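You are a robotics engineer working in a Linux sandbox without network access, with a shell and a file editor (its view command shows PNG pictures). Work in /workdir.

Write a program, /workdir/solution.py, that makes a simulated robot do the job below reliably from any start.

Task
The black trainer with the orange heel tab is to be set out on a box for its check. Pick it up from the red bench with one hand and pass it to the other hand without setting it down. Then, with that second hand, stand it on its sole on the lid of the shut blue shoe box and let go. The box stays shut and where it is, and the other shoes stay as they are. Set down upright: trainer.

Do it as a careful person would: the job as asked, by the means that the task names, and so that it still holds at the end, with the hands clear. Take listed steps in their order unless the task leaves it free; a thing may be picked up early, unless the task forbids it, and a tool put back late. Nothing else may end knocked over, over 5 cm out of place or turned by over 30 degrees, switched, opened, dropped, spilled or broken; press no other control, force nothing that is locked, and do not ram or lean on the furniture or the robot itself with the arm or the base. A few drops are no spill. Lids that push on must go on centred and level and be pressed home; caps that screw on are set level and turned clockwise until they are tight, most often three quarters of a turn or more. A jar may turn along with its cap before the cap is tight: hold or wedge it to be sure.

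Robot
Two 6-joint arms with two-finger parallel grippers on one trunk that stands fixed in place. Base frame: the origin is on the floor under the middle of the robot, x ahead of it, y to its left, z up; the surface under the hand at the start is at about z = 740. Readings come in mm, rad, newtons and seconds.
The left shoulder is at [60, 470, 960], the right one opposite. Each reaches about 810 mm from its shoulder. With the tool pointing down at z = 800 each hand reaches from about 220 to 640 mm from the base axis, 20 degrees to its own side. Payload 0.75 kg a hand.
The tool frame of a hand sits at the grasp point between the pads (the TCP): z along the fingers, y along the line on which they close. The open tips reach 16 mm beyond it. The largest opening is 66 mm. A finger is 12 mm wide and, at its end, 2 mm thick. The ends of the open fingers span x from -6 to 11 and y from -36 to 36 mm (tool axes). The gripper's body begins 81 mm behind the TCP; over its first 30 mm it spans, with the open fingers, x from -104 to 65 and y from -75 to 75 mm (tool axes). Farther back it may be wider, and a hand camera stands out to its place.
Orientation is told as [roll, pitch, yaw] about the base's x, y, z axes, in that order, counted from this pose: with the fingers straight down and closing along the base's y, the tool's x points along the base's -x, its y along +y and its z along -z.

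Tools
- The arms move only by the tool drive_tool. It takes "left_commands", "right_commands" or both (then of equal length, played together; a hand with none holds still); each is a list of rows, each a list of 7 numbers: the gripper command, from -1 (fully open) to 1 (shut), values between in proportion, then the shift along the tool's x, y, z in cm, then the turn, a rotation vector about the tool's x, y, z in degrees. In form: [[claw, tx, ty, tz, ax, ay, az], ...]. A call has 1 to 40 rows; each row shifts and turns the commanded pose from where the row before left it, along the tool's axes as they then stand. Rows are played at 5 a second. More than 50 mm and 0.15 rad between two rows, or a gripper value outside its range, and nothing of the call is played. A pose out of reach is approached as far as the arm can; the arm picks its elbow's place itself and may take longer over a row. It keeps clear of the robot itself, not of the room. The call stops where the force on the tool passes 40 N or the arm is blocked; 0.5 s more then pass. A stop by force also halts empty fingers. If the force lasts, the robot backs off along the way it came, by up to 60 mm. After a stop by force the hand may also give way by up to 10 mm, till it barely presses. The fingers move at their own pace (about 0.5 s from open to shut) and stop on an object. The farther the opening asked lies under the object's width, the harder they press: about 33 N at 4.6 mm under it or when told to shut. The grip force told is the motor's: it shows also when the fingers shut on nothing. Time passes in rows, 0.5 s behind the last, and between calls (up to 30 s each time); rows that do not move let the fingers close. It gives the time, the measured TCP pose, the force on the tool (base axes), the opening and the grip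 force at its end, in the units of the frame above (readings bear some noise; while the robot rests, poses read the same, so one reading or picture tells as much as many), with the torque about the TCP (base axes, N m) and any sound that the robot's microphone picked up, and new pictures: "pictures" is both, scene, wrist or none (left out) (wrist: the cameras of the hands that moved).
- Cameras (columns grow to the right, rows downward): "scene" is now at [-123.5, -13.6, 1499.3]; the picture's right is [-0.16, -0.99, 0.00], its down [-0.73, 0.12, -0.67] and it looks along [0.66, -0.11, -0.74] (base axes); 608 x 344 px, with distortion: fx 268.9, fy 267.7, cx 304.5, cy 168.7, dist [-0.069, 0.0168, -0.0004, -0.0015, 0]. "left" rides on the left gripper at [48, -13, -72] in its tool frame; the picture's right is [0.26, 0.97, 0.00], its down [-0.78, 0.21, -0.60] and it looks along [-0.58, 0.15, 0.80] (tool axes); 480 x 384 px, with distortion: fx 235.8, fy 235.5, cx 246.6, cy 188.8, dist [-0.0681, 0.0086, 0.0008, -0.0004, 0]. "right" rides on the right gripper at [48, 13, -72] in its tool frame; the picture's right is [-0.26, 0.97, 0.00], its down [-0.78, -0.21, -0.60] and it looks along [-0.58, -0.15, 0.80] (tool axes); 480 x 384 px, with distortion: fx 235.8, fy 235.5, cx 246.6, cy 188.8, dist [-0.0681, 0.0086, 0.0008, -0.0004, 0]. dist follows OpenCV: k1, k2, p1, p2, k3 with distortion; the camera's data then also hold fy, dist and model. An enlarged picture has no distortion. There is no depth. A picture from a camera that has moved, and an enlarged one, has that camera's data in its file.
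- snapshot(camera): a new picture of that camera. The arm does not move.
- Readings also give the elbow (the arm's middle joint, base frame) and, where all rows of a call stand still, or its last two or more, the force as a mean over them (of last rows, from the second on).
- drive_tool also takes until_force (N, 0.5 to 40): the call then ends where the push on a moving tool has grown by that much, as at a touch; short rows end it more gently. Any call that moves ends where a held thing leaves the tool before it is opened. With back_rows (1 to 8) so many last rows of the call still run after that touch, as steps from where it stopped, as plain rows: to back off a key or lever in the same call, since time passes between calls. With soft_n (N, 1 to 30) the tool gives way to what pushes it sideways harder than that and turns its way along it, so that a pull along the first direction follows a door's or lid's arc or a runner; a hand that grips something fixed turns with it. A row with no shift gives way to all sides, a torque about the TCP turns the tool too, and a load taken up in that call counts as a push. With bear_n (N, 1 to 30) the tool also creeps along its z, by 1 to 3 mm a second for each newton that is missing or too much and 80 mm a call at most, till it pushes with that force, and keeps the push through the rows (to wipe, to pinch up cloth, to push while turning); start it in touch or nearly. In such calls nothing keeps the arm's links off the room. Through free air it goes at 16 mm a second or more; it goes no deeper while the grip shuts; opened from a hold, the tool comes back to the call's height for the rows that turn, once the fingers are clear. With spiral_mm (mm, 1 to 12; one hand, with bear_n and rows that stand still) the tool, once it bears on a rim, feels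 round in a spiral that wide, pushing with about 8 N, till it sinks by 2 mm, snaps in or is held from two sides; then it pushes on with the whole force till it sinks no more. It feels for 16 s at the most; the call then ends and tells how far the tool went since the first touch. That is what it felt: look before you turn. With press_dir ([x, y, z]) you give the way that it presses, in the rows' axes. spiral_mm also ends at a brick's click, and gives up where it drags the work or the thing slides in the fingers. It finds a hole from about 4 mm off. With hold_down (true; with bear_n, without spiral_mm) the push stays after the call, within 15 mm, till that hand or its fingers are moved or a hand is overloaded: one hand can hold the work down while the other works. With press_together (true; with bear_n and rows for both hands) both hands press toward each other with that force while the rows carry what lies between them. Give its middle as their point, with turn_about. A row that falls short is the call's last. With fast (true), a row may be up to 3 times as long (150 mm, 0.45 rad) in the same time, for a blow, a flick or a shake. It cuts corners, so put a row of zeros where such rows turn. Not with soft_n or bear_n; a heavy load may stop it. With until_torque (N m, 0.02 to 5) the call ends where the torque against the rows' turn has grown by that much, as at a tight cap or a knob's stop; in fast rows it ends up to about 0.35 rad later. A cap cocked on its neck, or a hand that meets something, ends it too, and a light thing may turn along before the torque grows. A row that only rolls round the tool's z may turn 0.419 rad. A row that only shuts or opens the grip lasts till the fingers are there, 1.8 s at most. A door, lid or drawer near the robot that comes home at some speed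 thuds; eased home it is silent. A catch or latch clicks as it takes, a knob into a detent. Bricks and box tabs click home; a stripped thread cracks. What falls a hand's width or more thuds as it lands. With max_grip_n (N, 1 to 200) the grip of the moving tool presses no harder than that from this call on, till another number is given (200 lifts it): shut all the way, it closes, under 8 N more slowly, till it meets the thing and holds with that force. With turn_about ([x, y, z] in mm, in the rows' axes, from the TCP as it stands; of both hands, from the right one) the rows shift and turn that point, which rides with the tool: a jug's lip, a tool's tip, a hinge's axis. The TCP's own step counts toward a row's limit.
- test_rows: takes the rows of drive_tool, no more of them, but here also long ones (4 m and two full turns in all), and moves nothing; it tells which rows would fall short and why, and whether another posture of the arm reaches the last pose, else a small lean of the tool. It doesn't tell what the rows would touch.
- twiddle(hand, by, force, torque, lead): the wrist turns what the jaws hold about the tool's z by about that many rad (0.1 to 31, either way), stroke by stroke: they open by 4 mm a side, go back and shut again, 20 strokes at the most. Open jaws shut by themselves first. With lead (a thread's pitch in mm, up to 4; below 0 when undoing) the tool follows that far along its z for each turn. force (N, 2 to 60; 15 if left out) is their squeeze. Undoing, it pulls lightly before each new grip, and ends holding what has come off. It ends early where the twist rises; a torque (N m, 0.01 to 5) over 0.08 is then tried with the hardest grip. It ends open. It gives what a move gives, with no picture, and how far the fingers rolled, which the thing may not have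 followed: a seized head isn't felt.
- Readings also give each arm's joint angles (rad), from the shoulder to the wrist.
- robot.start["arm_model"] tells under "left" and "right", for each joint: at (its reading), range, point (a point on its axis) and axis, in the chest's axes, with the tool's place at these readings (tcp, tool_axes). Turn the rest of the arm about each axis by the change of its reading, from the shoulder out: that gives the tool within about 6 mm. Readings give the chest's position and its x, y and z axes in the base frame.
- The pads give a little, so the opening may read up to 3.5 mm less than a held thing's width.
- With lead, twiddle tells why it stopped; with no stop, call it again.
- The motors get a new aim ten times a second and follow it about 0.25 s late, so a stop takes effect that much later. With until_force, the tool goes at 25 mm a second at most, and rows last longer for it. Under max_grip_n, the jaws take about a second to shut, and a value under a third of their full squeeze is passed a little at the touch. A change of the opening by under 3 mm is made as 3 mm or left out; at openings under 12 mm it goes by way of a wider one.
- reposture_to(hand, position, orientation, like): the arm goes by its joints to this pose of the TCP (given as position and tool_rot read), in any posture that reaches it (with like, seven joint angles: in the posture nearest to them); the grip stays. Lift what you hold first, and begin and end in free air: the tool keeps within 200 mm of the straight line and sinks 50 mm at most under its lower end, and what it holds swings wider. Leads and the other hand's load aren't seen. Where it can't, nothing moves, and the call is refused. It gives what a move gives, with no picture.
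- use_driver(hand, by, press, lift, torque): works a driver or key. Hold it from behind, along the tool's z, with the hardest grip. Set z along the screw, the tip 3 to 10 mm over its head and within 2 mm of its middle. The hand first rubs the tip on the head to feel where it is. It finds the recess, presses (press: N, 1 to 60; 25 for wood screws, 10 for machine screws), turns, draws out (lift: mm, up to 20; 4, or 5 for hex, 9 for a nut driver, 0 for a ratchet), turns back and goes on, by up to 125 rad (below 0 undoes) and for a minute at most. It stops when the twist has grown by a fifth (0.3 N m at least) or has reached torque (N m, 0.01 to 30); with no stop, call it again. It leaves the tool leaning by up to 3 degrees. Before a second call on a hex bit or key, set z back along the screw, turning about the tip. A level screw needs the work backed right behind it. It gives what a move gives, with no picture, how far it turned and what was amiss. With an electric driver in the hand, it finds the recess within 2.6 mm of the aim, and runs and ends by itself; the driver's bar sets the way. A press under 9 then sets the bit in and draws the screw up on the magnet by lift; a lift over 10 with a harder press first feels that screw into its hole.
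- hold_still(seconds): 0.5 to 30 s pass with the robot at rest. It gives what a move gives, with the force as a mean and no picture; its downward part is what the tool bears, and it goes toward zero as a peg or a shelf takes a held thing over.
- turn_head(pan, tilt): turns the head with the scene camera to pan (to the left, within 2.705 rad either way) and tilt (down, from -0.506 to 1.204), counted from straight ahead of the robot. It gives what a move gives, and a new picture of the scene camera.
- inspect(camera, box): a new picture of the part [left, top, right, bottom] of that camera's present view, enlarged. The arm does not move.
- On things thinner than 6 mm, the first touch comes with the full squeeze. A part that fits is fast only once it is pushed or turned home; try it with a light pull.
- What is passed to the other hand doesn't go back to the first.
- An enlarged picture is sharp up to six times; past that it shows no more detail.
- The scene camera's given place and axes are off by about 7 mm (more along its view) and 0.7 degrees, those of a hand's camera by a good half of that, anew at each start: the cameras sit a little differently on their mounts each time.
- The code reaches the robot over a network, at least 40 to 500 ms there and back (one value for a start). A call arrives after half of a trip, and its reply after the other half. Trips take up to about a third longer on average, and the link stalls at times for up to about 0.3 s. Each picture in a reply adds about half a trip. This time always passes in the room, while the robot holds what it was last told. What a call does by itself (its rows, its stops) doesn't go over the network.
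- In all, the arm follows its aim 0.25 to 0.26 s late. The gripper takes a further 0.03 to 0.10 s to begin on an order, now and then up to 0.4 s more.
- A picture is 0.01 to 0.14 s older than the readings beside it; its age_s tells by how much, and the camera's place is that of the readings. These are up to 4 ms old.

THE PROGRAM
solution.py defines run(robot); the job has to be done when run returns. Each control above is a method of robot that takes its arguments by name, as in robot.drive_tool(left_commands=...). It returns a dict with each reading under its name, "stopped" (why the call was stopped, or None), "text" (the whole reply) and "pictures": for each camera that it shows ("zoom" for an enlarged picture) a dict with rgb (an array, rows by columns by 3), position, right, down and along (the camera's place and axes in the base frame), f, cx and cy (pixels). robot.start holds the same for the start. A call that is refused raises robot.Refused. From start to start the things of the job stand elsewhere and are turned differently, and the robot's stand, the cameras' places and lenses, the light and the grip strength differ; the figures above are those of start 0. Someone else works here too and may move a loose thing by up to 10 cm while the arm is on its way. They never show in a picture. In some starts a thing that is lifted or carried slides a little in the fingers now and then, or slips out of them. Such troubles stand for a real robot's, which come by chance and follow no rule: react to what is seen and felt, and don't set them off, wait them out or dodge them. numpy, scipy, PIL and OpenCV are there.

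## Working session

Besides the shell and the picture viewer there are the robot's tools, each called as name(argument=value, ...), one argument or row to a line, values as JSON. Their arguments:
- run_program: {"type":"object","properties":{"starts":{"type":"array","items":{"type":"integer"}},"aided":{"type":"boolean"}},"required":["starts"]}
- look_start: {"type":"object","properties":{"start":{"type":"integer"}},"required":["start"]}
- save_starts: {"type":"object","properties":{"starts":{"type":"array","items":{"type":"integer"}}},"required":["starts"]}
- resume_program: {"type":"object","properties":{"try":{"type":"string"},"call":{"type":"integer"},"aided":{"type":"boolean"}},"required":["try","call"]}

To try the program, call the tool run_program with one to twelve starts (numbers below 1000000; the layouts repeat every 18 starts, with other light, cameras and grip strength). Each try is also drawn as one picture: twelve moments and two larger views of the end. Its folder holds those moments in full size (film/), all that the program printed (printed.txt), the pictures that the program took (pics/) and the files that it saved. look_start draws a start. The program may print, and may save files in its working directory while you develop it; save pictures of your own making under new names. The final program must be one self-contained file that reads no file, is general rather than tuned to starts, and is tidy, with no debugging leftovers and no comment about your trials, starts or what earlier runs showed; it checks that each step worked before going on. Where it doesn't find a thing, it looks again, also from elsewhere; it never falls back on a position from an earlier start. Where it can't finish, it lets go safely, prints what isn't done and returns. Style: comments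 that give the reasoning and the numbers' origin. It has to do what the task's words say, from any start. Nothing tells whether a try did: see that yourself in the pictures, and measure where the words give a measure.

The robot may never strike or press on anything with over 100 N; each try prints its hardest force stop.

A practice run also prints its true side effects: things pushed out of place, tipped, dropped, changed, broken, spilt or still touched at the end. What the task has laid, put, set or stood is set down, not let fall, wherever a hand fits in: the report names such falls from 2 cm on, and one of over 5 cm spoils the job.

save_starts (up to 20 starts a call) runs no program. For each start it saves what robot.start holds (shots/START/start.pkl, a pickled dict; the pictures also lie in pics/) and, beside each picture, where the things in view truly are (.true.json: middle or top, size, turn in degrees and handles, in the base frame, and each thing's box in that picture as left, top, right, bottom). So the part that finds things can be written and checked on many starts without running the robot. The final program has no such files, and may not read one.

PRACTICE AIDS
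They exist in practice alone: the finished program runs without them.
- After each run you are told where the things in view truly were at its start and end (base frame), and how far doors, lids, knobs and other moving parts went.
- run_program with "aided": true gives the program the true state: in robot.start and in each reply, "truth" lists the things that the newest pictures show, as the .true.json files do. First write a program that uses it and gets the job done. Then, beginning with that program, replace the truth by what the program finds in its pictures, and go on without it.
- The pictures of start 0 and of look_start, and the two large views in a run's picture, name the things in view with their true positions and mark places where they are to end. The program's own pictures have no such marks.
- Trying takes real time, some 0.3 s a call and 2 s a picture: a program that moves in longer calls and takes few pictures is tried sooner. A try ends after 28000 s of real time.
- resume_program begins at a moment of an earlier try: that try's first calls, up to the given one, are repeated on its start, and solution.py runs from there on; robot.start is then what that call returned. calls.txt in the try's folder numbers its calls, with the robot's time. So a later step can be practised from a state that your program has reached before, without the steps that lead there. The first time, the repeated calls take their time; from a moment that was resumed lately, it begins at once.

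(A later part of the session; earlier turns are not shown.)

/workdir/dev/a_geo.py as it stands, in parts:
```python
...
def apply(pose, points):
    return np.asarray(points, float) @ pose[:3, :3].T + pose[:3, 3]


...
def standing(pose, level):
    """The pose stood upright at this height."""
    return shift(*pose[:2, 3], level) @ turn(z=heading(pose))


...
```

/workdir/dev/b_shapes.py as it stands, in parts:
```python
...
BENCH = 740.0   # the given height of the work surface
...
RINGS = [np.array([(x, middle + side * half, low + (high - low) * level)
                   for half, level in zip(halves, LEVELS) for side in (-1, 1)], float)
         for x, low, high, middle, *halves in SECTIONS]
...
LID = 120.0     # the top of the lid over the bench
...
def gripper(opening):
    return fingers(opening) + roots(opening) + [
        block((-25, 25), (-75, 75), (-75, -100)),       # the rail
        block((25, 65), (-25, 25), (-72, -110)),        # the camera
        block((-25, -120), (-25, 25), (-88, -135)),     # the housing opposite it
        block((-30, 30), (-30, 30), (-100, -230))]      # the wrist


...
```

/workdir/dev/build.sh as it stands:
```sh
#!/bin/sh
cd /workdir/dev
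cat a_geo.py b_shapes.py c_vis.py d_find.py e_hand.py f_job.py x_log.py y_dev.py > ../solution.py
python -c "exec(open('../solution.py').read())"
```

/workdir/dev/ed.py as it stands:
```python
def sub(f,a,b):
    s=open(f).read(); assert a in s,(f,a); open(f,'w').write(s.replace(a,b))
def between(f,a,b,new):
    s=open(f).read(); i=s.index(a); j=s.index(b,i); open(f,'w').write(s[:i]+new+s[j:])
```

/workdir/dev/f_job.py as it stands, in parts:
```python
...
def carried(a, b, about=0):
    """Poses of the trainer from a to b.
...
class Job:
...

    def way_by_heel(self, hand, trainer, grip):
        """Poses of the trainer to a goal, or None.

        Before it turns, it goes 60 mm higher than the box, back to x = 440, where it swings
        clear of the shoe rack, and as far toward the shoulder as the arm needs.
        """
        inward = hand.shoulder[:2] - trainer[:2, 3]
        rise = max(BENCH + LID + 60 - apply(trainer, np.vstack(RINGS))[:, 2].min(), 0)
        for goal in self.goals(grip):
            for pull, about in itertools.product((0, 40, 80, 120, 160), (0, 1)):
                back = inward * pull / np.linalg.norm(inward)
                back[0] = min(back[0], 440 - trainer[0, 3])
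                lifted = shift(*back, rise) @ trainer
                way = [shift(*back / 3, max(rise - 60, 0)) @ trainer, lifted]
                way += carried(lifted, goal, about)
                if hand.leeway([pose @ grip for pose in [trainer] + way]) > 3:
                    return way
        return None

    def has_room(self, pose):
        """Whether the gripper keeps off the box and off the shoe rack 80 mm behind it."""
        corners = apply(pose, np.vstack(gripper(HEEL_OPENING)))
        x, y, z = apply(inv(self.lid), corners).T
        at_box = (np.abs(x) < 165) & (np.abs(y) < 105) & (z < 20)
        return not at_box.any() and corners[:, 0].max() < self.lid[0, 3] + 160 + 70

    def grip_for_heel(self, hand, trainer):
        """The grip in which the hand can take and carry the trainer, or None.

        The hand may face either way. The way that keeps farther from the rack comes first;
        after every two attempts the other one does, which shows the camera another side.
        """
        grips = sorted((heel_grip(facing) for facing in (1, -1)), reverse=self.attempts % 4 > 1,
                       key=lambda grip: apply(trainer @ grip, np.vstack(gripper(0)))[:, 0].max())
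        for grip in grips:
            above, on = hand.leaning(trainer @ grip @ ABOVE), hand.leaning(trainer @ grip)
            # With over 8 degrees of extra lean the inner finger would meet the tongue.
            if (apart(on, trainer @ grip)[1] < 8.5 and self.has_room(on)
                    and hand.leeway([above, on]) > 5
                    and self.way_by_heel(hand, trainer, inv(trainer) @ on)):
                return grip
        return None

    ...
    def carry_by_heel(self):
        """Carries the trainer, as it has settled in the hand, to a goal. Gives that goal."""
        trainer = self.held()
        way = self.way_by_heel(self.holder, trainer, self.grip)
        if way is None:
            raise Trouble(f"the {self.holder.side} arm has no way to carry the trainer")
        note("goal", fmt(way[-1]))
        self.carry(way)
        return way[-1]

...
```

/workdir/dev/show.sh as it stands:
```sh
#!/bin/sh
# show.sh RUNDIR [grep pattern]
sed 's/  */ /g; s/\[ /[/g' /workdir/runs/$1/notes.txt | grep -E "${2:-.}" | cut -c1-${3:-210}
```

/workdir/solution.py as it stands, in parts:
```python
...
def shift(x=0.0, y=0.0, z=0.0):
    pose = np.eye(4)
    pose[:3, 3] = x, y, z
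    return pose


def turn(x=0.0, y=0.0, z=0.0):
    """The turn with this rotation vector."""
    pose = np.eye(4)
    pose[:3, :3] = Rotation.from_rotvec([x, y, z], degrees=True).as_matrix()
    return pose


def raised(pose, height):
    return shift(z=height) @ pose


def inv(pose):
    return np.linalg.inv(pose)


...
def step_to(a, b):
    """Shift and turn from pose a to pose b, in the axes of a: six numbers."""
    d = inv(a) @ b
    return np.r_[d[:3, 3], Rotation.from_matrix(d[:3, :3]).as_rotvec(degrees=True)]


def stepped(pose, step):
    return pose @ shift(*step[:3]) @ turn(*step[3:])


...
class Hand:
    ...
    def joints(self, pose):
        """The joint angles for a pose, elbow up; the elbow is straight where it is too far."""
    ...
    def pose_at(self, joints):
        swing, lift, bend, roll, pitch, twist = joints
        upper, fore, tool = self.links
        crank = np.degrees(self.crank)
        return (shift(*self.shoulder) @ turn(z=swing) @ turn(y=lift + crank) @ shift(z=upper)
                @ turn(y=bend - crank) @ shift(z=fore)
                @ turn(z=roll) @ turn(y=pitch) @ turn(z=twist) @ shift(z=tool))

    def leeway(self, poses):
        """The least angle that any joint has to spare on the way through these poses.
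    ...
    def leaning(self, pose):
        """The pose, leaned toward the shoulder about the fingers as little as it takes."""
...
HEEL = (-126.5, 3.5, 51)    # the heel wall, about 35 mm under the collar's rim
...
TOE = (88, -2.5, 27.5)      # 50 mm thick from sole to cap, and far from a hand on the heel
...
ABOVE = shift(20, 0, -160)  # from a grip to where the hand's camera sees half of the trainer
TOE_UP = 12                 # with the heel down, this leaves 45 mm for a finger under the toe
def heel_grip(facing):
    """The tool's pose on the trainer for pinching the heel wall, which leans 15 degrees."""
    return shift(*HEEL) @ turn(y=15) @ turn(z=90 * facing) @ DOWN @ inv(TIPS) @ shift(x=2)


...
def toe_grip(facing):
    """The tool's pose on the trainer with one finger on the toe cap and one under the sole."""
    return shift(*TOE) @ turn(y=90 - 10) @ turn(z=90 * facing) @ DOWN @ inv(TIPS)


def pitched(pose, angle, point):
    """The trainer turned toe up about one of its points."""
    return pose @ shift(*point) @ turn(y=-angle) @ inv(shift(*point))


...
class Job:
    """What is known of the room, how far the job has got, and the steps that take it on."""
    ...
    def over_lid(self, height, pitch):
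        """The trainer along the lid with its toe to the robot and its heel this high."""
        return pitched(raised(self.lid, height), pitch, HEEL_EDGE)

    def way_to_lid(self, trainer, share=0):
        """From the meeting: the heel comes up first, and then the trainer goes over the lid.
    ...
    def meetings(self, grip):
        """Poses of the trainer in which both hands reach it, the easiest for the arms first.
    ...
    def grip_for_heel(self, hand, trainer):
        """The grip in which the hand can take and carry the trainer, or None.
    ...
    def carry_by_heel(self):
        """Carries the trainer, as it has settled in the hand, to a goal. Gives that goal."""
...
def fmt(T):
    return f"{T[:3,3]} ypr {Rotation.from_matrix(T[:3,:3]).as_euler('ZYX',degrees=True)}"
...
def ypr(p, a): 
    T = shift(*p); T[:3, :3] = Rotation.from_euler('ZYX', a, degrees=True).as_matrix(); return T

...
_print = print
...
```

View /workdir/runs/021_start39/film.png

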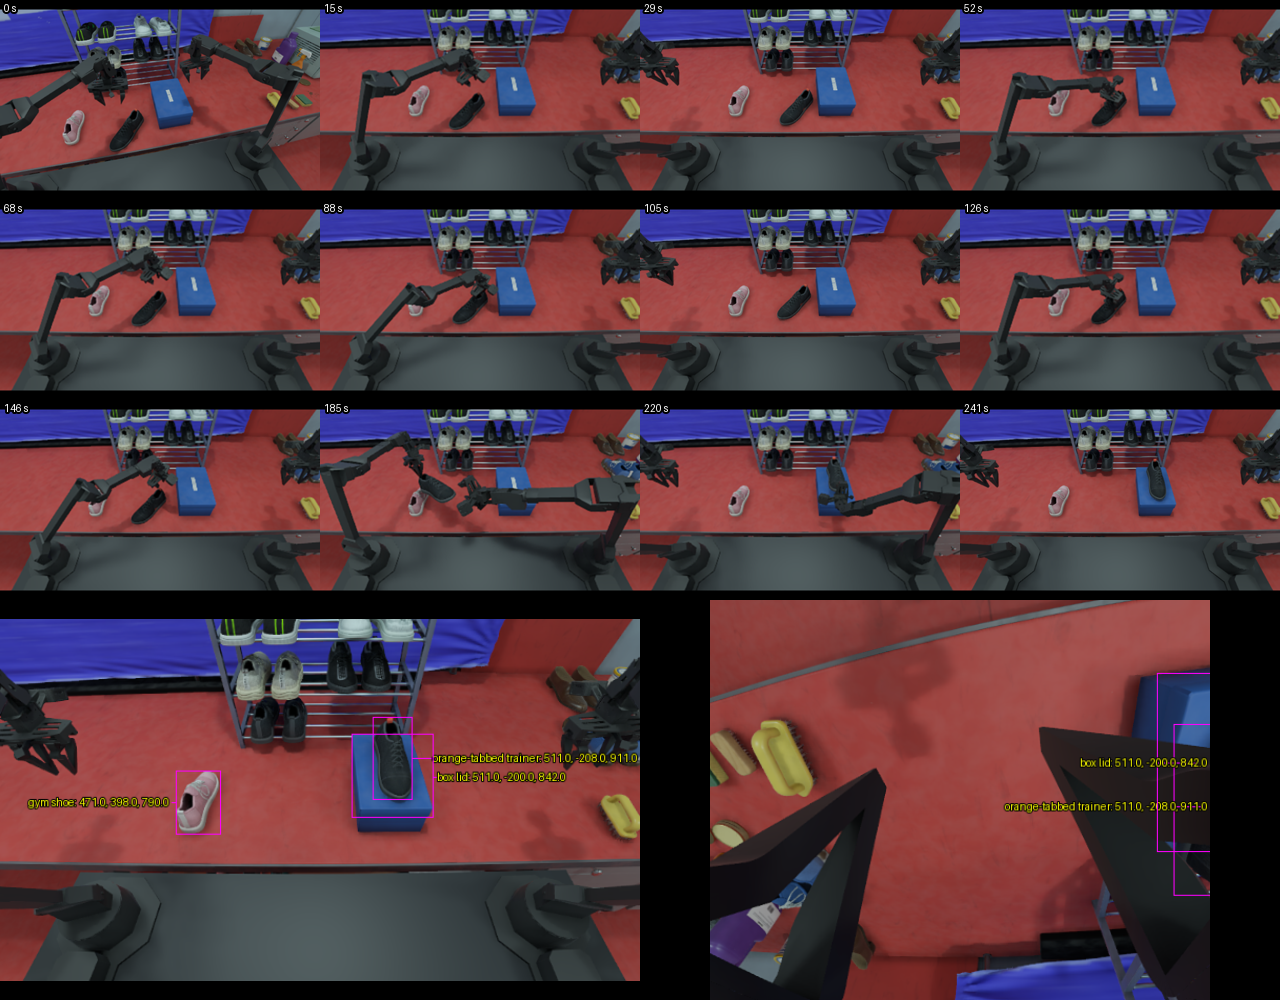

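run_program(
  starts=[10,117,118,119,120,121,122,123,124,125,126,127],
  aided=true,
)

```text
start 10: the program ran to its end; ended at 152 s after 84 calls; force stops 0; side effects: none; picture: runs/037_start10/film.png
truly, at the start (base frame, mm): orange-tabbed trainer middle [392.0, 139.0, 792.0], turned 169.0 degrees; box lid middle [460.0, -289.0, 842.0], turned 0.0 degrees; shoe box middle [460.0, -289.0, 798.0], turned 0.0 degrees; gym shoe middle [420.0, 309.0, 790.0], turned 0.0 degrees
truly, at the end (base frame, mm): orange-tabbed trainer middle [460.0, -291.0, 911.0], turned -178.0 degrees; box lid middle [460.0, -289.0, 842.0], turned 0.0 degrees; gym shoe middle [420.0, 309.0, 790.0], turned 0.0 degrees; scrubbing brush middle [387.0, -829.0, 782.0], turned -10.0 degrees; shoe box middle [460.0, -289.0, 798.0], turned 0.0 degrees
Looking again: the trainer is not where the left hand expects it.
The trainer has been passed on and stands on the lid.

start 117: the program ran to its end; ended at 121 s after 73 calls; force stops 0; side effects: none; picture: runs/037_start117/film.png
truly, at the start (base frame, mm): orange-tabbed trainer middle [451.0, 269.0, 792.0], turned -46.0 degrees; box lid middle [410.0, -69.0, 842.0], turned 0.0 degrees; shoe box middle [410.0, -69.0, 798.0], turned 0.0 degrees
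truly, at the end (base frame, mm): orange-tabbed trainer middle [403.0, -71.0, 911.0], turned -179.0 degrees; box lid middle [410.0, -69.0, 842.0], turned 0.0 degrees; gym shoe middle [370.0, 529.0, 790.0], turned 0.0 degrees; scrubbing brush middle [337.0, -829.0, 782.0], turned -10.0 degrees
The trainer has been passed on and stands on the lid.

start 118: the program ran to its end; ended at 162 s after 97 calls; force stops 0; side effects: none; picture: runs/037_start118/film.png
truly, at the start (base frame, mm): orange-tabbed trainer middle [392.0, 139.0, 792.0], turned 169.0 degrees; box lid middle [460.0, -289.0, 842.0], turned 0.0 degrees; shoe box middle [460.0, -289.0, 798.0], turned 0.0 degrees; gym shoe middle [420.0, 309.0, 790.0], turned 0.0 degrees
truly, at the end (base frame, mm): orange-tabbed trainer middle [463.0, -289.0, 911.0], turned -177.0 degrees; box lid middle [460.0, -289.0, 842.0], turned 0.0 degrees; gym shoe middle [420.0, 309.0, 790.0], turned 0.0 degrees; scrubbing brush middle [387.0, -829.0, 782.0], turned -10.0 degrees; shoe box middle [460.0, -289.0, 798.0], turned 0.0 degrees
Looking again: the trainer is not where the left hand expects it.
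The trainer has been passed on and stands on the lid.

start 119: the program ran to its end; ended at 158 s after 79 calls; force stops 0; side effects: none; picture: runs/037_start119/film.png
truly, at the start (base frame, mm): orange-tabbed trainer middle [390.0, -12.0, 792.0], turned -86.0 degrees; box lid middle [510.0, -333.0, 842.0], turned 0.0 degrees; shoe box middle [510.0, -333.0, 798.0], turned 0.0 degrees; gym shoe middle [470.0, 265.0, 790.0], turned 0.0 degrees
truly, at the end (base frame, mm): orange-tabbed trainer middle [500.0, -332.0, 911.0], turned -179.0 degrees; box lid middle [510.0, -333.0, 842.0], turned 0.0 degrees; shoe box middle [510.0, -333.0, 798.0], turned 0.0 degrees
Looking again: the trainer is not where the left hand expects it.
The trainer has been passed on and stands on the lid.

start 120: the program ran to its end; ended at 110 s after 40 calls; force stops 0; side effects: none; picture: runs/037_start120/film.png
truly, at the start (base frame, mm): orange-tabbed trainer middle [357.0, 158.0, 792.0], turned 24.0 degrees; box lid middle [460.0, -229.0, 842.0], turned 0.0 degrees; shoe box middle [460.0, -229.0, 798.0], turned 0.0 degrees; gym shoe middle [420.0, 369.0, 790.0], turned 0.0 degrees
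truly, at the end (base frame, mm): orange-tabbed trainer middle [358.0, 160.0, 792.0], turned 25.0 degrees; box lid middle [460.0, -229.0, 842.0], turned 0.0 degrees; gym shoe middle [420.0, 369.0, 790.0], turned 0.0 degrees
Looking again: the left arm has no way to carry the trainer.
Looking again: the left arm has no way to carry the trainer.
Looking again: the left arm has no way to carry the trainer.
Looking again: the left arm has no way to carry the trainer.
Looking again: the left arm has no way to carry the trainer.
Looking again: the left arm has no way to carry the trainer.
Looking again: the left arm has no way to carry the trainer.
Looking again: the left arm has no way to carry the trainer.
Looking again: the left arm has no way to carry the trainer.
Looking again: the left arm has no way to carry the trainer.
Looking again: the left arm has no way to carry the trainer.
Looking again: the left arm has no way to carry the trainer.
Looking again: the left arm has no way to carry the trainer.
Looking again: the left arm has no way to carry the trainer.
Looking again: the left arm has no way to carry the trainer.
Looking again: the left arm has no way to carry the trainer.
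Not done: the trainer has not been passed to the other hand.
Not done: the trainer has not been seen to stand on the lid.

start 121: the program ran to its end; ended at 112 s after 67 calls; force stops 0; side effects: none; picture: runs/037_start121/film.png
truly, at the start (base frame, mm): orange-tabbed trainer middle [468.0, 113.0, 792.0], turned 97.0 degrees; box lid middle [420.0, -200.0, 842.0], turned 0.0 degrees; shoe box middle [420.0, -200.0, 798.0], turned 0.0 degrees; gym shoe middle [380.0, 398.0, 790.0], turned 0.0 degrees
truly, at the end (base frame, mm): orange-tabbed trainer middle [415.0, -197.0, 911.0], turned 180.0 degrees; box lid middle [420.0, -200.0, 842.0], turned 0.0 degrees; gym shoe middle [380.0, 398.0, 790.0], turned 0.0 degrees
The trainer has been passed on and stands on the lid.

start 122: the program ran to its end; ended at 115 s after 70 calls; force stops 0; side effects: none; picture: runs/037_start122/film.png
truly, at the start (base frame, mm): orange-tabbed trainer middle [421.0, 278.0, 792.0], turned 165.0 degrees; box lid middle [460.0, -42.0, 842.0], turned 0.0 degrees; shoe box middle [460.0, -42.0, 798.0], turned 0.0 degrees; gym shoe middle [420.0, 556.0, 790.0], turned 0.0 degrees
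truly, at the end (base frame, mm): orange-tabbed trainer middle [455.0, -41.0, 911.0], turned -180.0 degrees; box lid middle [460.0, -42.0, 842.0], turned 0.0 degrees; gym shoe middle [420.0, 556.0, 790.0], turned 0.0 degrees
The trainer has been passed on and stands on the lid.

start 123: the program ran to its end; ended at 99 s after 68 calls; force stops 0; side effects: none; picture: runs/037_start123/film.png
truly, at the start (base frame, mm): orange-tabbed trainer middle [371.0, 234.0, 792.0], turned -166.0 degrees; box lid middle [460.0, -92.0, 842.0], turned 0.0 degrees; shoe box middle [460.0, -92.0, 798.0], turned 0.0 degrees
truly, at the end (base frame, mm): orange-tabbed trainer middle [447.0, -96.0, 911.0], turned 180.0 degrees; box lid middle [460.0, -92.0, 842.0], turned 0.0 degrees; gym shoe middle [420.0, 506.0, 790.0], turned 0.0 degrees
The trainer has been passed on and stands on the lid.

start 124: the program ran to its end; ended at 127 s after 70 calls; force stops 0; side effects: none; picture: runs/037_start124/film.png
truly, at the start (base frame, mm): orange-tabbed trainer middle [527.0, 217.0, 792.0], turned -45.0 degrees; box lid middle [440.0, -150.0, 842.0], turned 0.0 degrees; shoe box middle [440.0, -150.0, 798.0], turned 0.0 degrees; gym shoe middle [400.0, 448.0, 790.0], turned 0.0 degrees
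truly, at the end (base frame, mm): orange-tabbed trainer middle [442.0, -154.0, 911.0], turned 179.0 degrees; box lid middle [440.0, -150.0, 842.0], turned 0.0 degrees; gym shoe middle [400.0, 448.0, 790.0], turned 0.0 degrees
The trainer has been passed on and stands on the lid.

start 125: the program ran to its end; ended at 115 s after 67 calls; force stops 0; side effects: none; picture: runs/037_start125/film.png
truly, at the start (base frame, mm): orange-tabbed trainer middle [381.0, 280.0, 792.0], turned -140.0 degrees; box lid middle [460.0, -75.0, 842.0], turned 0.0 degrees; shoe box middle [460.0, -75.0, 798.0], turned 0.0 degrees
truly, at the end (base frame, mm): orange-tabbed trainer middle [455.0, -77.0, 911.0], turned -180.0 degrees; box lid middle [460.0, -75.0, 842.0], turned 0.0 degrees; gym shoe middle [420.0, 523.0, 790.0], turned 0.0 degrees
The trainer has been passed on and stands on the lid.

start 126: the program ran to its end; ended at 126 s after 74 calls; force stops 0; side effects: none; picture: runs/037_start126/film.png
truly, at the start (base frame, mm): orange-tabbed trainer middle [424.0, 211.0, 792.0], turned 105.0 degrees; box lid middle [512.0, -150.0, 842.0], turned 0.0 degrees; shoe box middle [512.0, -150.0, 798.0], turned 0.0 degrees
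truly, at the end (base frame, mm): orange-tabbed trainer middle [502.0, -142.0, 911.0], turned 179.0 degrees; box lid middle [512.0, -150.0, 842.0], turned 0.0 degrees; gym shoe middle [472.0, 448.0, 790.0], turned 0.0 degrees
The trainer has been passed on and stands on the lid.

start 127: the program ran to its end; ended at 138 s after 84 calls; force stops 0; side effects: none; picture: runs/037_start127/film.png
truly, at the start (base frame, mm): orange-tabbed trainer middle [542.0, 379.0, 792.0], turned 149.0 degrees; box lid middle [460.0, -24.0, 842.0], turned 0.0 degrees; shoe box middle [460.0, -24.0, 798.0], turned 0.0 degrees; gym shoe middle [420.0, 574.0, 790.0], turned 0.0 degrees
truly, at the end (base frame, mm): orange-tabbed trainer middle [452.0, -27.0, 911.0], turned -178.0 degrees; box lid middle [460.0, -24.0, 842.0], turned 0.0 degrees; gym shoe middle [420.0, 574.0, 790.0], turned 0.0 degrees; scrubbing brush middle [387.0, -829.0, 782.0], turned -10.0 degrees
The trainer has been passed on and stands on the lid.
```

```bash
cd /workdir; dev/show.sh 037_start120 '.' 250 | head -48; for r in runs/037_*; do echo $r $(grep -h '] leeway' $r/notes.txt | awk '{print substr($3,1,1) $4}' | tr '\n' ' '); done
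```

```text
[5] follow l 15 [-2. 2.5 3.3 1.3 0.6 -0.1] short [-1.2 -1. 0.2 1. -0.1 -1. ] [0. -0.6 0. 0.3 -0.1 0. ] [-0.7 0. 0.1 0.3 -0. -0.6] q [16.3 -20.4 105.1 0. 95.3 16.3] fw [1. 0. 1. 0.4 0.1 1. ] F [12.9, 3.1, 5.6]
[5] m001 fing 150 0.99 [-6.3 -0. 1.2] ypr [0.2 -0. -0.1] moved [-6.2 0. 1.2 -0.1 -0. 0.2] 
[9] follow r 12 [-6. -3.6 5.4 -1.1 0.5 0.2] short [1.1 -1.7 0.4 -0.9 0.5 0.8] [0.7 -1. 0. -0.3 0. 0.5] [0. 0. 0.2 -0.2 0.3 0. ] q [-16.3 -20.4 105.1 0. 95.3 -16.3] fw [0. 0. 1. 0.4 1. 0. ] F [14.3, -4.1, 6.1]
[9] m002 fing 161 0.98 [2.7 -0.8 -2.4] ypr [-0.1 -0.1 0.2] moved [2.9 -0.7 -2.3 0.2 -0.1 -0.1] 
[11] m003 shoe 190 0.79 [341.3 168. 744.1] ypr [24.1 -0.2 -0.1] moved [11.5 4.4 4.1 -0.1 -0.2 4.1] ([357.0, 158.0, 792.0], 24.0, 0, [740.0, 844.0])
[11] m004 shoe 52 -0.10 [313.2 158.7 739.9] ypr [-158.6 0.1 0.2] moved [18.1 -5.2 -0.1 0.2 0.1 1.4] ([357.0, 158.0, 792.0], 24.0, 0, [740.0, 844.0])
[11] m005 box 203 0.94 [452.4 -213.4 735.2] ypr [0.4 0.2 0.4] moved [-3.5 0.8 0.6 0.5 -0. 0. ] 
[19] follow l 18 [-1.3 1.6 -4.2 0.6 0.1 0.2] short [0.3 0.6 0.1 -0.5 -0.4 0.3] [0.2 -0.6 0. 0. -0.3 0.2] [-0.7 0.4 0.1 0.3 -0. -0.6] q [-51.7 13.6 91.8 -14.6 78.6 -162.4] fw [0. 1. 0. 0. 0. 0.] F [-8.8, 10.9, -3.9]
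[19] m006 shoe 87 0.74 [356.4 153. 743.7] ypr [26.2 0.4 0.2] moved [8.3 -24.8 0.9 0.3 0.7 2.1] 
[19] seen 0.35 0.74 87
[19] m007 shoe 89 0.75 [354.9 152.3 744.2] ypr [26.2 0.3 0.2] moved [-1.7 -0.1 0.2 0. -0.1 0. ] 
[19] leeway left 12.3
[24] follow l 9 [1.5 1.1 -4.6 0.2 0.7 0. ] short [0.1 0.6 0.2 -0.1 0.1 0.3] [0.2 -0.6 0. -0. -0.2 0.2] [-0.7 0.7 0.2 0.3 -0. -0.5] q [-52.5 18.1 97.9 -16.3 68.1 -162.1] fw [0.1 1. 1. 0. 0. 1. ] F [-3.9, 6.0, 0.5]
[24] m008 shoe 68 0.57 [356. 155.2 744.3] ypr [26.9 0.1 0.2] moved [0.3 0.5 -0.1 0.1 -0.3 0.7] 
[24] seen 0.15 0.57 68
[24] m009 shoe 70 0.62 [355.2 155.4 743.7] ypr [27.2 0.1 0.3] moved [-0.6 -0.2 -0.6 0. -0. 0.3] 
[24] miss (0, 0, -95) [2.3 0.7 -4.6 -0.1 0.6 0.7]
[24] leeway left 12.7
[29] follow l 5 [2.5 -0. -0.1 0.1 0.3 0.3] short [0.1 -0.2 0.4 0. 0.1 -0.2] [0.2 -0.6 0. -0. -0.2 0.2] [-0.7 0.6 0.5 0.3 -0. -0.5] q [-53.9 20.3 101.7 -16.9 61.8 -162.3] fw [0. 1. 1. 0. 0. 0.7] F [0.1, 0.4, 2.3]
[29] m010 shoe 54 0.55 [354.7 158. 743.5] ypr [27.8 -0.1 0.7] moved [-0. 0.7 -1.3 0.4 -0.2 0.9] 
[29] seen 0.15 0.55 54
[29] m011 shoe 49 0.52 [355.6 159.5 744.5] ypr [28.6 -0.2 0.6] moved [1.4 -0.6 0.7 -0.1 -0.1 0.7] 
[29] miss (-2, 0, -60) [2.9 -0. -1.4 -0.1 0.5 1.3]
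[29] leeway left 12.2
[33] follow l 4 [0.3 2.1 -0.4 -0.1 0.1 0. ] short [0.2 0.1 -0. 0.2 -0. 0.1] [0.3 -0.6 0. 0.1 -0.2 0.2] [-0.7 0.7 0.5 0.3 -0. -0.5] q [-55. 23.1 103.5 -17.5 57.2 -162.8] fw [0. 1. 1. 0. 0. 0.] F [-2.4, 3.3, 1.8]
[33] m012 shoe 58 0.60 [354.4 159.6 743.7] ypr [28.4 -0.3 1. ] moved [0.2 -0. -0.3 0.3 -0.2 0.6] 
[33] seen 0.15 0.6 58
[33] m013 shoe 56 0.61 [355.3 161.2 745.1] ypr [29.1 -0.6 1. ] moved [1.4 -0.5 0.8 0.1 -0.2 0.7] 
[33] miss (-2, 0, -32) [0.1 2.2 -0.6 -0.4 0.2 0.7]
[33] leeway left 12.0
[38] follow l 5 [1.3 0.1 -0.6 0.2 -0.1 -0.2] short [0.1 -0.1 0.4 -0.3 -0.3 0.5] [0.4 -0.6 0. -0.1 -0.3 0.4] [-0.7 0.6 0.7 0.3 -0. -0.4] q [-56.2 26.9 104.4 -18.4 52.6 -163. ] fw [0. 1. 1. 0. 0. 0.4] F [-1.8, 4.5, 1.9]
[38] m014 shoe 93 0.72 [354.2 160.3 745.2] ypr [28.8 -1. 1.6] moved [-0.3 -0.9 0.1 0.6 -0.6 0.5] 
[38] seen 0.15 0.72 93
[38] m015 shoe 94 0.72 [354.4 160.5 745.8] ypr [28.9 -1.1 1.9] moved [0.2 -0.2 0.3 0.3 -0.1 0. ] 
[38] miss (0, 0, 0) [0.2 -0.5 -0.6 -0.5 0.4 0.4]
[47] heel 21.0
[47] leeway left 9.7
[49] follow l 4 [-4.2 -1.4 10.8 -0.2 -1.5 -0.2] short [0.1 -1.3 -0.3 0. 0.1 -0.1] [0.4 -1.4 -0.1 -0.1 -0.3 0.4] [-0.7 0.6 0.7 0.3 0. -0.4] q [-56.4 22.5 102.4 -17. 58.7 -165.3] fw [0.5 0. 0. 1. 1. 0. ] F [1.4, -2.6, -7.6]
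[49] kept 0.18
[49] m016 shoe 79 0.59 [342.8 162.6 775.4] ypr [31.1 -0.9 4.3] moved [-7.2 -4.7 1.4 1.2 0.1 2.5] 
[49] slide [-4.6 -7.6 -0.5 0.1 0.4 2.7] 20.8
[49] PRINT Looking again: the left arm has no way to carry the trainer.
[49] kept 0.55
[49] m017 shoe 91 0.63 [348.3 162.5 794.1] ypr [31.4 -4.9 -0.8] moved [1.8 1.4 9.7 -5. -4. 0.4] 
[49] slide [0. 0. 0. 0. 0. -0.] 20.8
[49] PRINT Looking again: the left arm has no way to carry the trainer.
[49] kept 0.59
[49] m018 shoe 80 0.62 [343.6 162.4 777.1] ypr [31.2 -1.7 4.6] moved [-0.1 -1. 0.1 0.3 -0.8 0.1] 
runs/037_start10 l35.5 l24.4 l20.3 l20.4 l20.0 l17.3 l14.2 l13.9 l15.7 l45.3 r32.3 r32.5 r32.1 r30.8 r29.0 r27.5 r34.2 r30.4 r29.8 r29.7 r32.0 r28.8
runs/037_start117 l37.0 l47.0 l51.1 l48.9 l46.0 l46.1 l9.2 l13.2 r38.5 r37.8 r37.9 r34.2 r46.6 r42.6 r39.3 r39.4 r41.9 r42.1
runs/037_start118 l36.3 l32.4 l32.0 l27.8 l27.9 l24.6 l24.5 l31.2 l27.5 l24.5 l20.7 l20.7 l13.6 r28.6 r28.5 r26.8 r27.0 r26.6 r16.8 r32.8 r28.3 r28.1 r26.6 r26.9 r27.0
runs/037_start119 l24.4 l24.6 l29.6 l41.3 l40.8 l38.6 l38.7 l9.7 l12.6 r37.8 r37.2 r35.4 r34.1 r33.5 r31.0 r29.8 r20.9 r20.8 r21.1
runs/037_start120 l12.3 l12.7 l12.2 l12.0 l9.7 l8.8
runs/037_start121 l24.0 l20.3 l17.3 l14.1 l14.2 l15.0 l38.2 r30.8 r29.7 r28.2 r26.8 r45.5 r43.8 r42.6 r40.3 r40.8 r41.2
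runs/037_start122 l45.1 l40.2 l39.5 l35.8 l32.5 l32.0 l35.8 r27.3 r27.0 r25.7 r24.9 r24.6 r25.0 r43.7 r39.9 r36.5 r36.3 r40.3 r40.4
runs/037_start123 l28.1 l26.9 l25.9 l24.8 l24.6 l19.8 r47.4 r39.6 r39.6 r40.2 r35.0 r35.3 r52.2 r48.1 r44.5 r44.8 r47.8 r48.4
runs/037_start124 l25.0 l38.8 l37.4 l34.9 l35.5 l9.0 l11.4 r39.2 r38.3 r37.4 r37.6 r36.9 r52.6 r52.0 r45.5 r45.6 r48.9 r49.1
runs/037_start125 l11.4 l10.8 l9.9 l7.8 l8.0 l10.8 l13.2 r39.2 r39.1 r38.8 r36.6 r46.6 r42.1 r38.4 r38.4 r42.4 r42.6
runs/037_start126 l41.0 l37.5 l34.2 l29.8 l30.0 l19.5 l40.7 r35.2 r35.1 r35.5 r35.7 r35.0 r33.4 r30.2 r49.7 r49.1 r46.0 r34.7 r35.1 r35.4
runs/037_start127 l46.4 l39.9 l34.8 l31.2 l40.3 l36.7 l33.0 l28.4 l28.4 l30.4 r31.2 r30.9 r28.5 r28.5 r28.1 r25.7 r40.8 r37.7 r33.9 r34.1 r38.3 r38.3
```

```bash
cd /workdir/dev; cat > t_way2.py <<'P'
exec(open('../solution.py').read())
class R: start=pickle.load(open('../shots/12/start.pkl','rb'))
job=Job(R); h=job.first
job.lid=shift(452,-213,855)@turn(z=180)
T=ypr((342.8,162.6,775.4),(31.1,-.9,4.3))
P=h.pose_at(np.array([-56.4,22.5,102.4,-17,58.7,-165.3])-[0.1,-1.3,-.3,0,.1,-.1])
grip=inv(T)@P
_print(step_to(heel_grip(1),grip),step_to(heel_grip(-1),grip))
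goals=list(job.goals(grip)); _print(len(goals),len(list(job.meetings(grip))))
for g in goals: _print(fmt(g), h.joints(g@grip))
for f in (1,-1):
    g=list(job.meetings(heel_grip(f))); _print(f,len(g),[ (fmt(x),h.joints(x@heel_grip(f))) for x in g[:3]])
    T0=ypr((341.3,168,744),(24,0,0))
    _print(h.joints(T0@heel_grip(f)))
P
python t_way2.py
```

```text
[-4.1 -7.3 -0.1 -0.5  0.9  3.6] [   7.1    7.3   -0.1    1.4    0.7 -176.4]
8 27
[330. 150. 980.] ypr [-125.  -30.    0.] [-24.8  14.1  88.4 -14.3  81.4  16.5]
[330. 120. 980.] ypr [-135.  -30.   -0.] [-29.4  22.7  75.3 -13.7  87.   20.6]
[330. 150. 980.] ypr [-135.  -30.   -0.] [-26.1  19.9  79.7 -13.4  86.2  24.1]
[330.  90. 980.] ypr [-135.  -30.   -0.] [-32.5  26.   70.1 -13.9  88.1  17.1]
[360. 150. 980.] ypr [-135.  -30.   -0.] [-24.5  25.5  70.9 -13.2  89.7  24.9]
[330. 180. 980.] ypr [-125.  -30.    0.] [-21.   11.9  91.5 -14.   81.4  20.4]
[360. 120. 980.] ypr [-135.  -30.   -0.] [-27.7  28.4  66.1 -13.5  90.8  21.4]
[330. 120. 980.] ypr [-145.  -30.    0.] [-30.9  29.1  65.  -12.8  92.7  27.9]
1 29 [('[330. 120. 980.] ypr [-135.  -30.   -0.]', array([-28.1,  21.9,  77.1, -14.4,  85.6,  18.5])), ('[330. 150. 980.] ypr [-125.  -30.    0.]', array([-23.5,  13.1,  90.2, -14.9,  80.1,  14.6])), ('[330.  90. 980.] ypr [-135.  -30.   -0.]', array([-31.3,  24.9,  72.2, -14.6,  86.6,  15. ]))]
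[ -56.6   23.5  110.4  -19.4   50.3 -157.7]
-1 25 [('[360. 150. 980.] ypr [-135.  -30.   -0.]', array([ -23.1,   24.2,   73.4,  -13.9,   88.1, -157. ])), ('[330. 120. 980.] ypr [-145.  -30.    0.]', array([ -29.5,   27.8,   67.5,  -13.5,   91.2, -154. ])), ('[330. 150. 980.] ypr [-135.  -30.   -0.]', array([ -24.6,   18.6,   82. ,  -14.1,   84.8, -157.7]))]
[-56.7  23.9 109.6 -19.3  50.6  22.1]
```

```bash
cd /workdir/dev; nproc; cat > t_mc.py <<'P'
import sys,json,glob,collections,multiprocessing as mp
exec(open('../solution.py').read())
def note(*a): pass
class R: start=pickle.load(open('../shots/12/start.pkl','rb'))
LAY=[]
for s in range(18):
    th={}
    for f in glob.glob(f'../shots/{s}/pics/*.true.json'):
        d=json.load(open(f)); d=d if isinstance(d,list) else d.get('things',d)
        for t in d: th[t['name']]=t
    LAY.append((th['orange-tabbed trainer'],th['box lid']))
def one(seed):
    g=np.random.default_rng(seed); job=Job(R); h,k=job.first,job.second
    t,b=LAY[seed%18]
    job.lid=shift(*(np.array(b['centre'][:2])+g.normal(0,10,2)),860)@turn(z=180)
    d=g.uniform(-70,70,2)*(seed%2)
    T=shift(*(np.array(t['centre'][:2])+d+g.normal(0,10,2)),740)@turn(z=t['yaw']+(g.uniform(-180,180) if seed%4>1 else g.normal(0,4)))
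    grip=job.grip_for_heel(h,T)
    if grip is None: return 'draw',T,0
    E=lambda P,mm,deg,at=(0,0,0): stepped(P@shift(*at),g.normal(0,[mm]*3+list(deg)))@inv(shift(*at))
    T1=E(T,10,(1.5,1.5,3),HEEL)
    poses=[h.leaning(T@grip@ABOVE)]+[h.leaning(T1@grip@shift(z=z)) for z in (-95,-60,0)]
    l=h.leeway(poses)
    if l<0: return 'approach',T,l
    P=raised(poses[-1],30)
    l=h.leeway([poses[-1],raised(poses[-1],40)])
    if l<0: return 'lift',T,l
    T2=E(raised(T1,30),4,(2,2,2),HEEL); grip=inv(T2)@P
    job.holder,job.grip=h,grip; job.held=lambda:T2; job.carry=lambda way,mm=0:None
    try: M=job.carry_by_heel()
    except Trouble: return 'carry',T,0
    M1=E(M,12,(3,3,4)); tg=toe_grip(k.outward)
    l=k.leeway([M1@tg@shift(*o) for o in((70,0,-120),(40,0,-70),(0,0,0))])
    if l<0: return 'take',T,l
    M2=pitched(M1,3,TOE); tg=inv(M2)@M1@tg
    l=max(k.leeway([p@tg for p in [M2]+job.way_to_lid(M2,s)]) for s in(0,.25,.5))
    if l<0: return 'tolid',T,l
    l=k.leeway([job.over_lid(70,TOE_UP)@tg,E(job.over_lid(-4,TOE_UP),12,(3,3,3))@tg])
    if l<0: return 'down',T,l
    return 'ok',T,l
if __name__=='__main__':
    with mp.Pool() as p: res=p.map(one,range(int(sys.argv[1])),8)
    for name,sel in(('layouts',lambda i:i%4<2),('any yaw',lambda i:i%4>1)):
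        _print(name,collections.Counter(r[0] for i,r in enumerate(res) if sel(i)))
    for i,r in [x for x in enumerate(res) if x[1][0] not in('ok','draw')][:25]: _print(i,i%18,r[0],fmt(r[1]),round(r[2],1))
P
time OMP_NUM_THREADS=1 python t_mc.py 720
```

```text
2
layouts Counter({'ok': 320, 'draw': 35, 'carry': 5})
any yaw Counter({'ok': 314, 'draw': 41, 'carry': 3, 'approach': 2})
101 11 carry [426.8   4.5 740. ] ypr [-79.2   0.    0. ] 0
190 10 carry [379.7 140.1 740. ] ypr [-149.8    0.     0. ] 0
235 1 approach [469.6 417.  740. ] ypr [98.1  0.   0. ] -4.7
245 11 carry [340.7 -82.7 740. ] ypr [-93.8   0.    0. ] 0
283 13 carry [461.9  45.3 740. ] ypr [-120.2    0.     0. ] 0
400 4 carry [401.6 305.  740. ] ypr [-100.    0.    0.] 0
439 7 carry [401.4 149.5 740. ] ypr [31.8  0.   0. ] 0
497 11 carry [419.9  -1.8 740. ] ypr [-82.8   0.    0. ] 0
516 12 carry [347.1 154.7 740. ] ypr [24.6  0.   0. ] 0
627 15 approach [378.5 248.9 740. ] ypr [-140.2    0.     0. ] -1.5
real	2m48.502s
user	5m32.394s
sys	0m0.118s
```

```bash
cd /workdir/dev && python - <<'P'
from ed import *
between('f_job.py','    def way_by_heel(','    def has_room(','''    def way_by_heel(self, hand, trainer, grip, spare=5):
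        """Poses of the trainer to a goal that leave the joints this angle to spare, or None.

        Before it turns, it goes 60 mm higher than the box, back to x = 440, where it swings
        clear of the shoe rack, and as far toward the shoulder as the arm needs. It turns a
        little on the way up only where the wrist would otherwise meet its limit.
        """
        inward = hand.shoulder[:2] - trainer[:2, 3]
        rise = max(BENCH + LID + 60 - apply(trainer, np.vstack(RINGS))[:, 2].min(), 0)
        for goal in self.goals(grip):
            for yaw, pull, about in itertools.product((0, 15, -15), range(0, 200, 40), (0, 1)):
                back = inward * pull / np.linalg.norm(inward)
                back[0] = min(back[0], 440 - trainer[0, 3])
                lifted = shift(*back, rise) @ trainer @ turn(z=yaw)
                way = [shift(*back / 3, max(rise - 60, 0)) @ trainer @ turn(z=yaw / 2), lifted]
                way += carried(lifted, goal, about)
                if hand.leeway([pose @ grip for pose in [trainer] + way]) > spare:
                    return way
        return None

''')
sub('f_job.py','''        way = self.way_by_heel(self.holder, trainer, self.grip)
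''','''        way = (self.way_by_heel(self.holder, trainer, self.grip)
               or self.way_by_heel(self.holder, trainer, self.grip, spare=0))
''')
between('f_job.py','    def grip_for_heel(','        for grip in grips:','''    def grip_for_heel(self, hand, trainer):
        """The grip in which the hand can take and carry the trainer, or None.

        The hand may face either way. The way that keeps the joints 15 degrees off their limits
        comes first, else the one farther from the rack. After every two attempts the other one
        does, which shows the camera another side.
        """
        def rank(grip):
            return (hand.leeway([hand.leaning(trainer @ grip @ ABOVE)]) < 15,
                    apply(trainer @ grip, np.vstack(gripper(0)))[:, 0].max())

        grips = sorted(map(heel_grip, (1, -1)), key=rank, reverse=self.attempts % 4 > 1)
''')
P
cat ed.py; grep -n -A3 'def has_room\|for grip in grips' f_job.py; ./build.sh; time OMP_NUM_THREADS=1 python t_mc.py 720
```

```text
def sub(f,a,b):
    s=open(f).read(); assert a in s,(f,a); open(f,'w').write(s.replace(a,b))
def between(f,a,b,new):
    s=open(f).read(); i=s.index(a); j=s.index(b,i); open(f,'w').write(s[:i]+new+s[j:])
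252:    def has_room(self, pose):
253-        """Whether the gripper keeps off the box and off the shoe rack 80 mm behind it."""
254-        corners = apply(pose, np.vstack(gripper(HEEL_OPENING)))
255-        x, y, z = apply(inv(self.lid), corners).T
--
271:        for grip in grips:
272-            above, on = hand.leaning(trainer @ grip @ ABOVE), hand.leaning(trainer @ grip)
273-            # With over 8 degrees of extra lean the inner finger would meet the tongue.
274-            if (apart(on, trainer @ grip)[1] < 8.5 and self.has_room(on)
layouts Counter({'ok': 323, 'draw': 35, 'carry': 2})
any yaw Counter({'ok': 319, 'draw': 41})
245 11 carry [340.7 -82.7 740. ] ypr [-93.8   0.    0. ] 0
497 11 carry [419.9  -1.8 740. ] ypr [-82.8   0.    0. ] 0
real	3m34.364s
user	7m1.244s
sys	0m0.138s
```

```bash
cd /workdir/dev; cat > t_mc2.py <<'P'
import sys
src=open('t_mc.py').read().split("if __name__")[0].replace("except Trouble: return 'carry',T,0","except Trouble: return job,T2,grip")
exec(src)
for seed in (245,497):
    job,T,grip=one(seed); h=job.first
    _print(fmt(T), h.joints(T@grip), step_to(heel_grip(1),grip),step_to(heel_grip(-1),grip))
    goals=list(job.goals(grip)); _print(len(goals),len(list(job.meetings(grip))))
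    for g in goals: _print(fmt(g), h.joints(g@grip))
P
python t_mc2.py
```

```text
[363.1 -82.4 776.3] ypr [-94.2  -2.2  -0.4] [-57.5  51.9  51.8   8.1  87.3 125. ] [ 11.   -2.9   4.4  -0.7   1.2 179.4] [-8.   2.9  4.4  0.8  0.5 -0.6]
8 29
[330. 120. 980.] ypr [-145.  -30.    0.] [ -29.7   25.4   72.   -13.1   88.4 -154.3]
[360. 150. 980.] ypr [-135.  -30.   -0.] [ -23.4   21.9   77.5  -13.4   85.6 -157.4]
[330. 150. 980.] ypr [-135.  -30.   -0.] [ -25.    16.6   85.7  -13.7   82.5 -158.3]
[330.  90. 980.] ypr [-145.  -30.    0.] [ -32.8   28.8   66.5  -13.3   89.8 -157.7]
[390. 150. 980.] ypr [-135.  -30.   -0.] [ -22.    27.8   68.1  -13.3   89.3 -156.9]
[360. 120. 980.] ypr [-135.  -30.   -0.] [ -26.8   24.5   73.4  -13.7   86.3 -161. ]
[390. 120. 980.] ypr [-135.  -30.   -0.] [ -25.2   30.5   63.6  -13.5   90.4 -160.4]
[330. 120. 980.] ypr [-135.  -30.   -0.] [ -28.5   19.2   81.8  -13.9   82.9 -161.9]
[427.2 -26.  776.9] ypr [-83.7   2.1  -1.3] [-50.3  48.2  56.2   9.4  87.5 120.6] [  6.9   3.    0.5  -4.2  -3.2 177.9] [-3.9 -3.   0.5 -2.1  2.7 -2. ]
8 27
[330. 120. 980.] ypr [-145.  -30.    0.] [ -27.8   26.2   70.9  -16.4   88.4 -154. ]
[360. 150. 980.] ypr [-135.  -30.   -0.] [ -21.4   22.5   76.8  -16.7   85.3 -156.8]
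[330. 150. 980.] ypr [-135.  -30.   -0.] [ -22.9   17.    85.2  -16.9   82.1 -157.3]
[330.  90. 980.] ypr [-145.  -30.    0.] [ -30.9   29.4   65.5  -16.6   89.6 -157.5]
[360. 120. 980.] ypr [-135.  -30.   -0.] [ -24.8   24.9   72.9  -16.9   85.7 -160.4]
[390. 150. 980.] ypr [-135.  -30.   -0.] [ -20.2   28.4   67.2  -16.6   89.2 -156.6]
[330. 180. 980.] ypr [-125.  -30.    0.] [ -17.6    8.9   96.8  -17.5   77.4 -160.7]
[330. 120. 980.] ypr [-135.  -30.   -0.] [ -26.4   19.4   81.5  -17.1   82.3 -161. ]
```

```bash
cd /workdir/dev && python - <<'P'
from ed import *
sub('f_job.py','''                way += carried(lifted, goal, about)
''','''                way += carried(lifted, standing(goal, goal[2, 3]), about) + [goal]
''')
sub('f_job.py','''        little on the way up only where the wrist would otherwise meet its limit.
''','''        little on the way up only where the wrist would otherwise meet its limit. The toe comes
        up last, since that stretches the arm.
''')
sub('t_mc.py','job.carry=lambda way,mm=0:None','W=[]; job.carry=lambda way,mm=0:W.append((h.leeway([p@grip for p in [T2]+way]),min(h.joints(p@grip)[2] for p in way[1:]),len(way)))')
sub('t_mc.py',"    return 'ok',T,l\n","    return 'ok',T,W[0]\n")
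sub('t_mc.py',"    for i,r in [x","    _print(np.percentile([r[2] for r in res if r[0]=='ok'],[0,1,5,25,50,75,95],axis=0))\n    for i,r in [x")
P
./build.sh; time OMP_NUM_THREADS=1 python t_mc.py 1440
```

```text
Still running in the background as job /tmp/bash_jobs.1000/0c983a6a6ed7 (pid 10784).
```

```bash
cat /tmp/bash_jobs.1000/0c983a6a6ed7/stdout /tmp/bash_jobs.1000/0c983a6a6ed7/stderr
```

```text
layouts Counter({'ok': 646, 'draw': 73, 'take': 1})
any yaw Counter({'ok': 637, 'draw': 83})
[[ 1.1 27.7  4. ]
 [ 4.5 31.5  4. ]
 [ 5.2 36.1  4. ]
 [ 6.6 50.3  7. ]
 [ 9.2 60.1 12. ]
 [30.6 69.8 21. ]
 [35.6 77.8 24. ]]
477 9 take [468.3 265.7 740. ] ypr [-37.6   0.    0. ] -13.1

real	11m11.847s
user	22m5.539s
sys	0m0.243s
```

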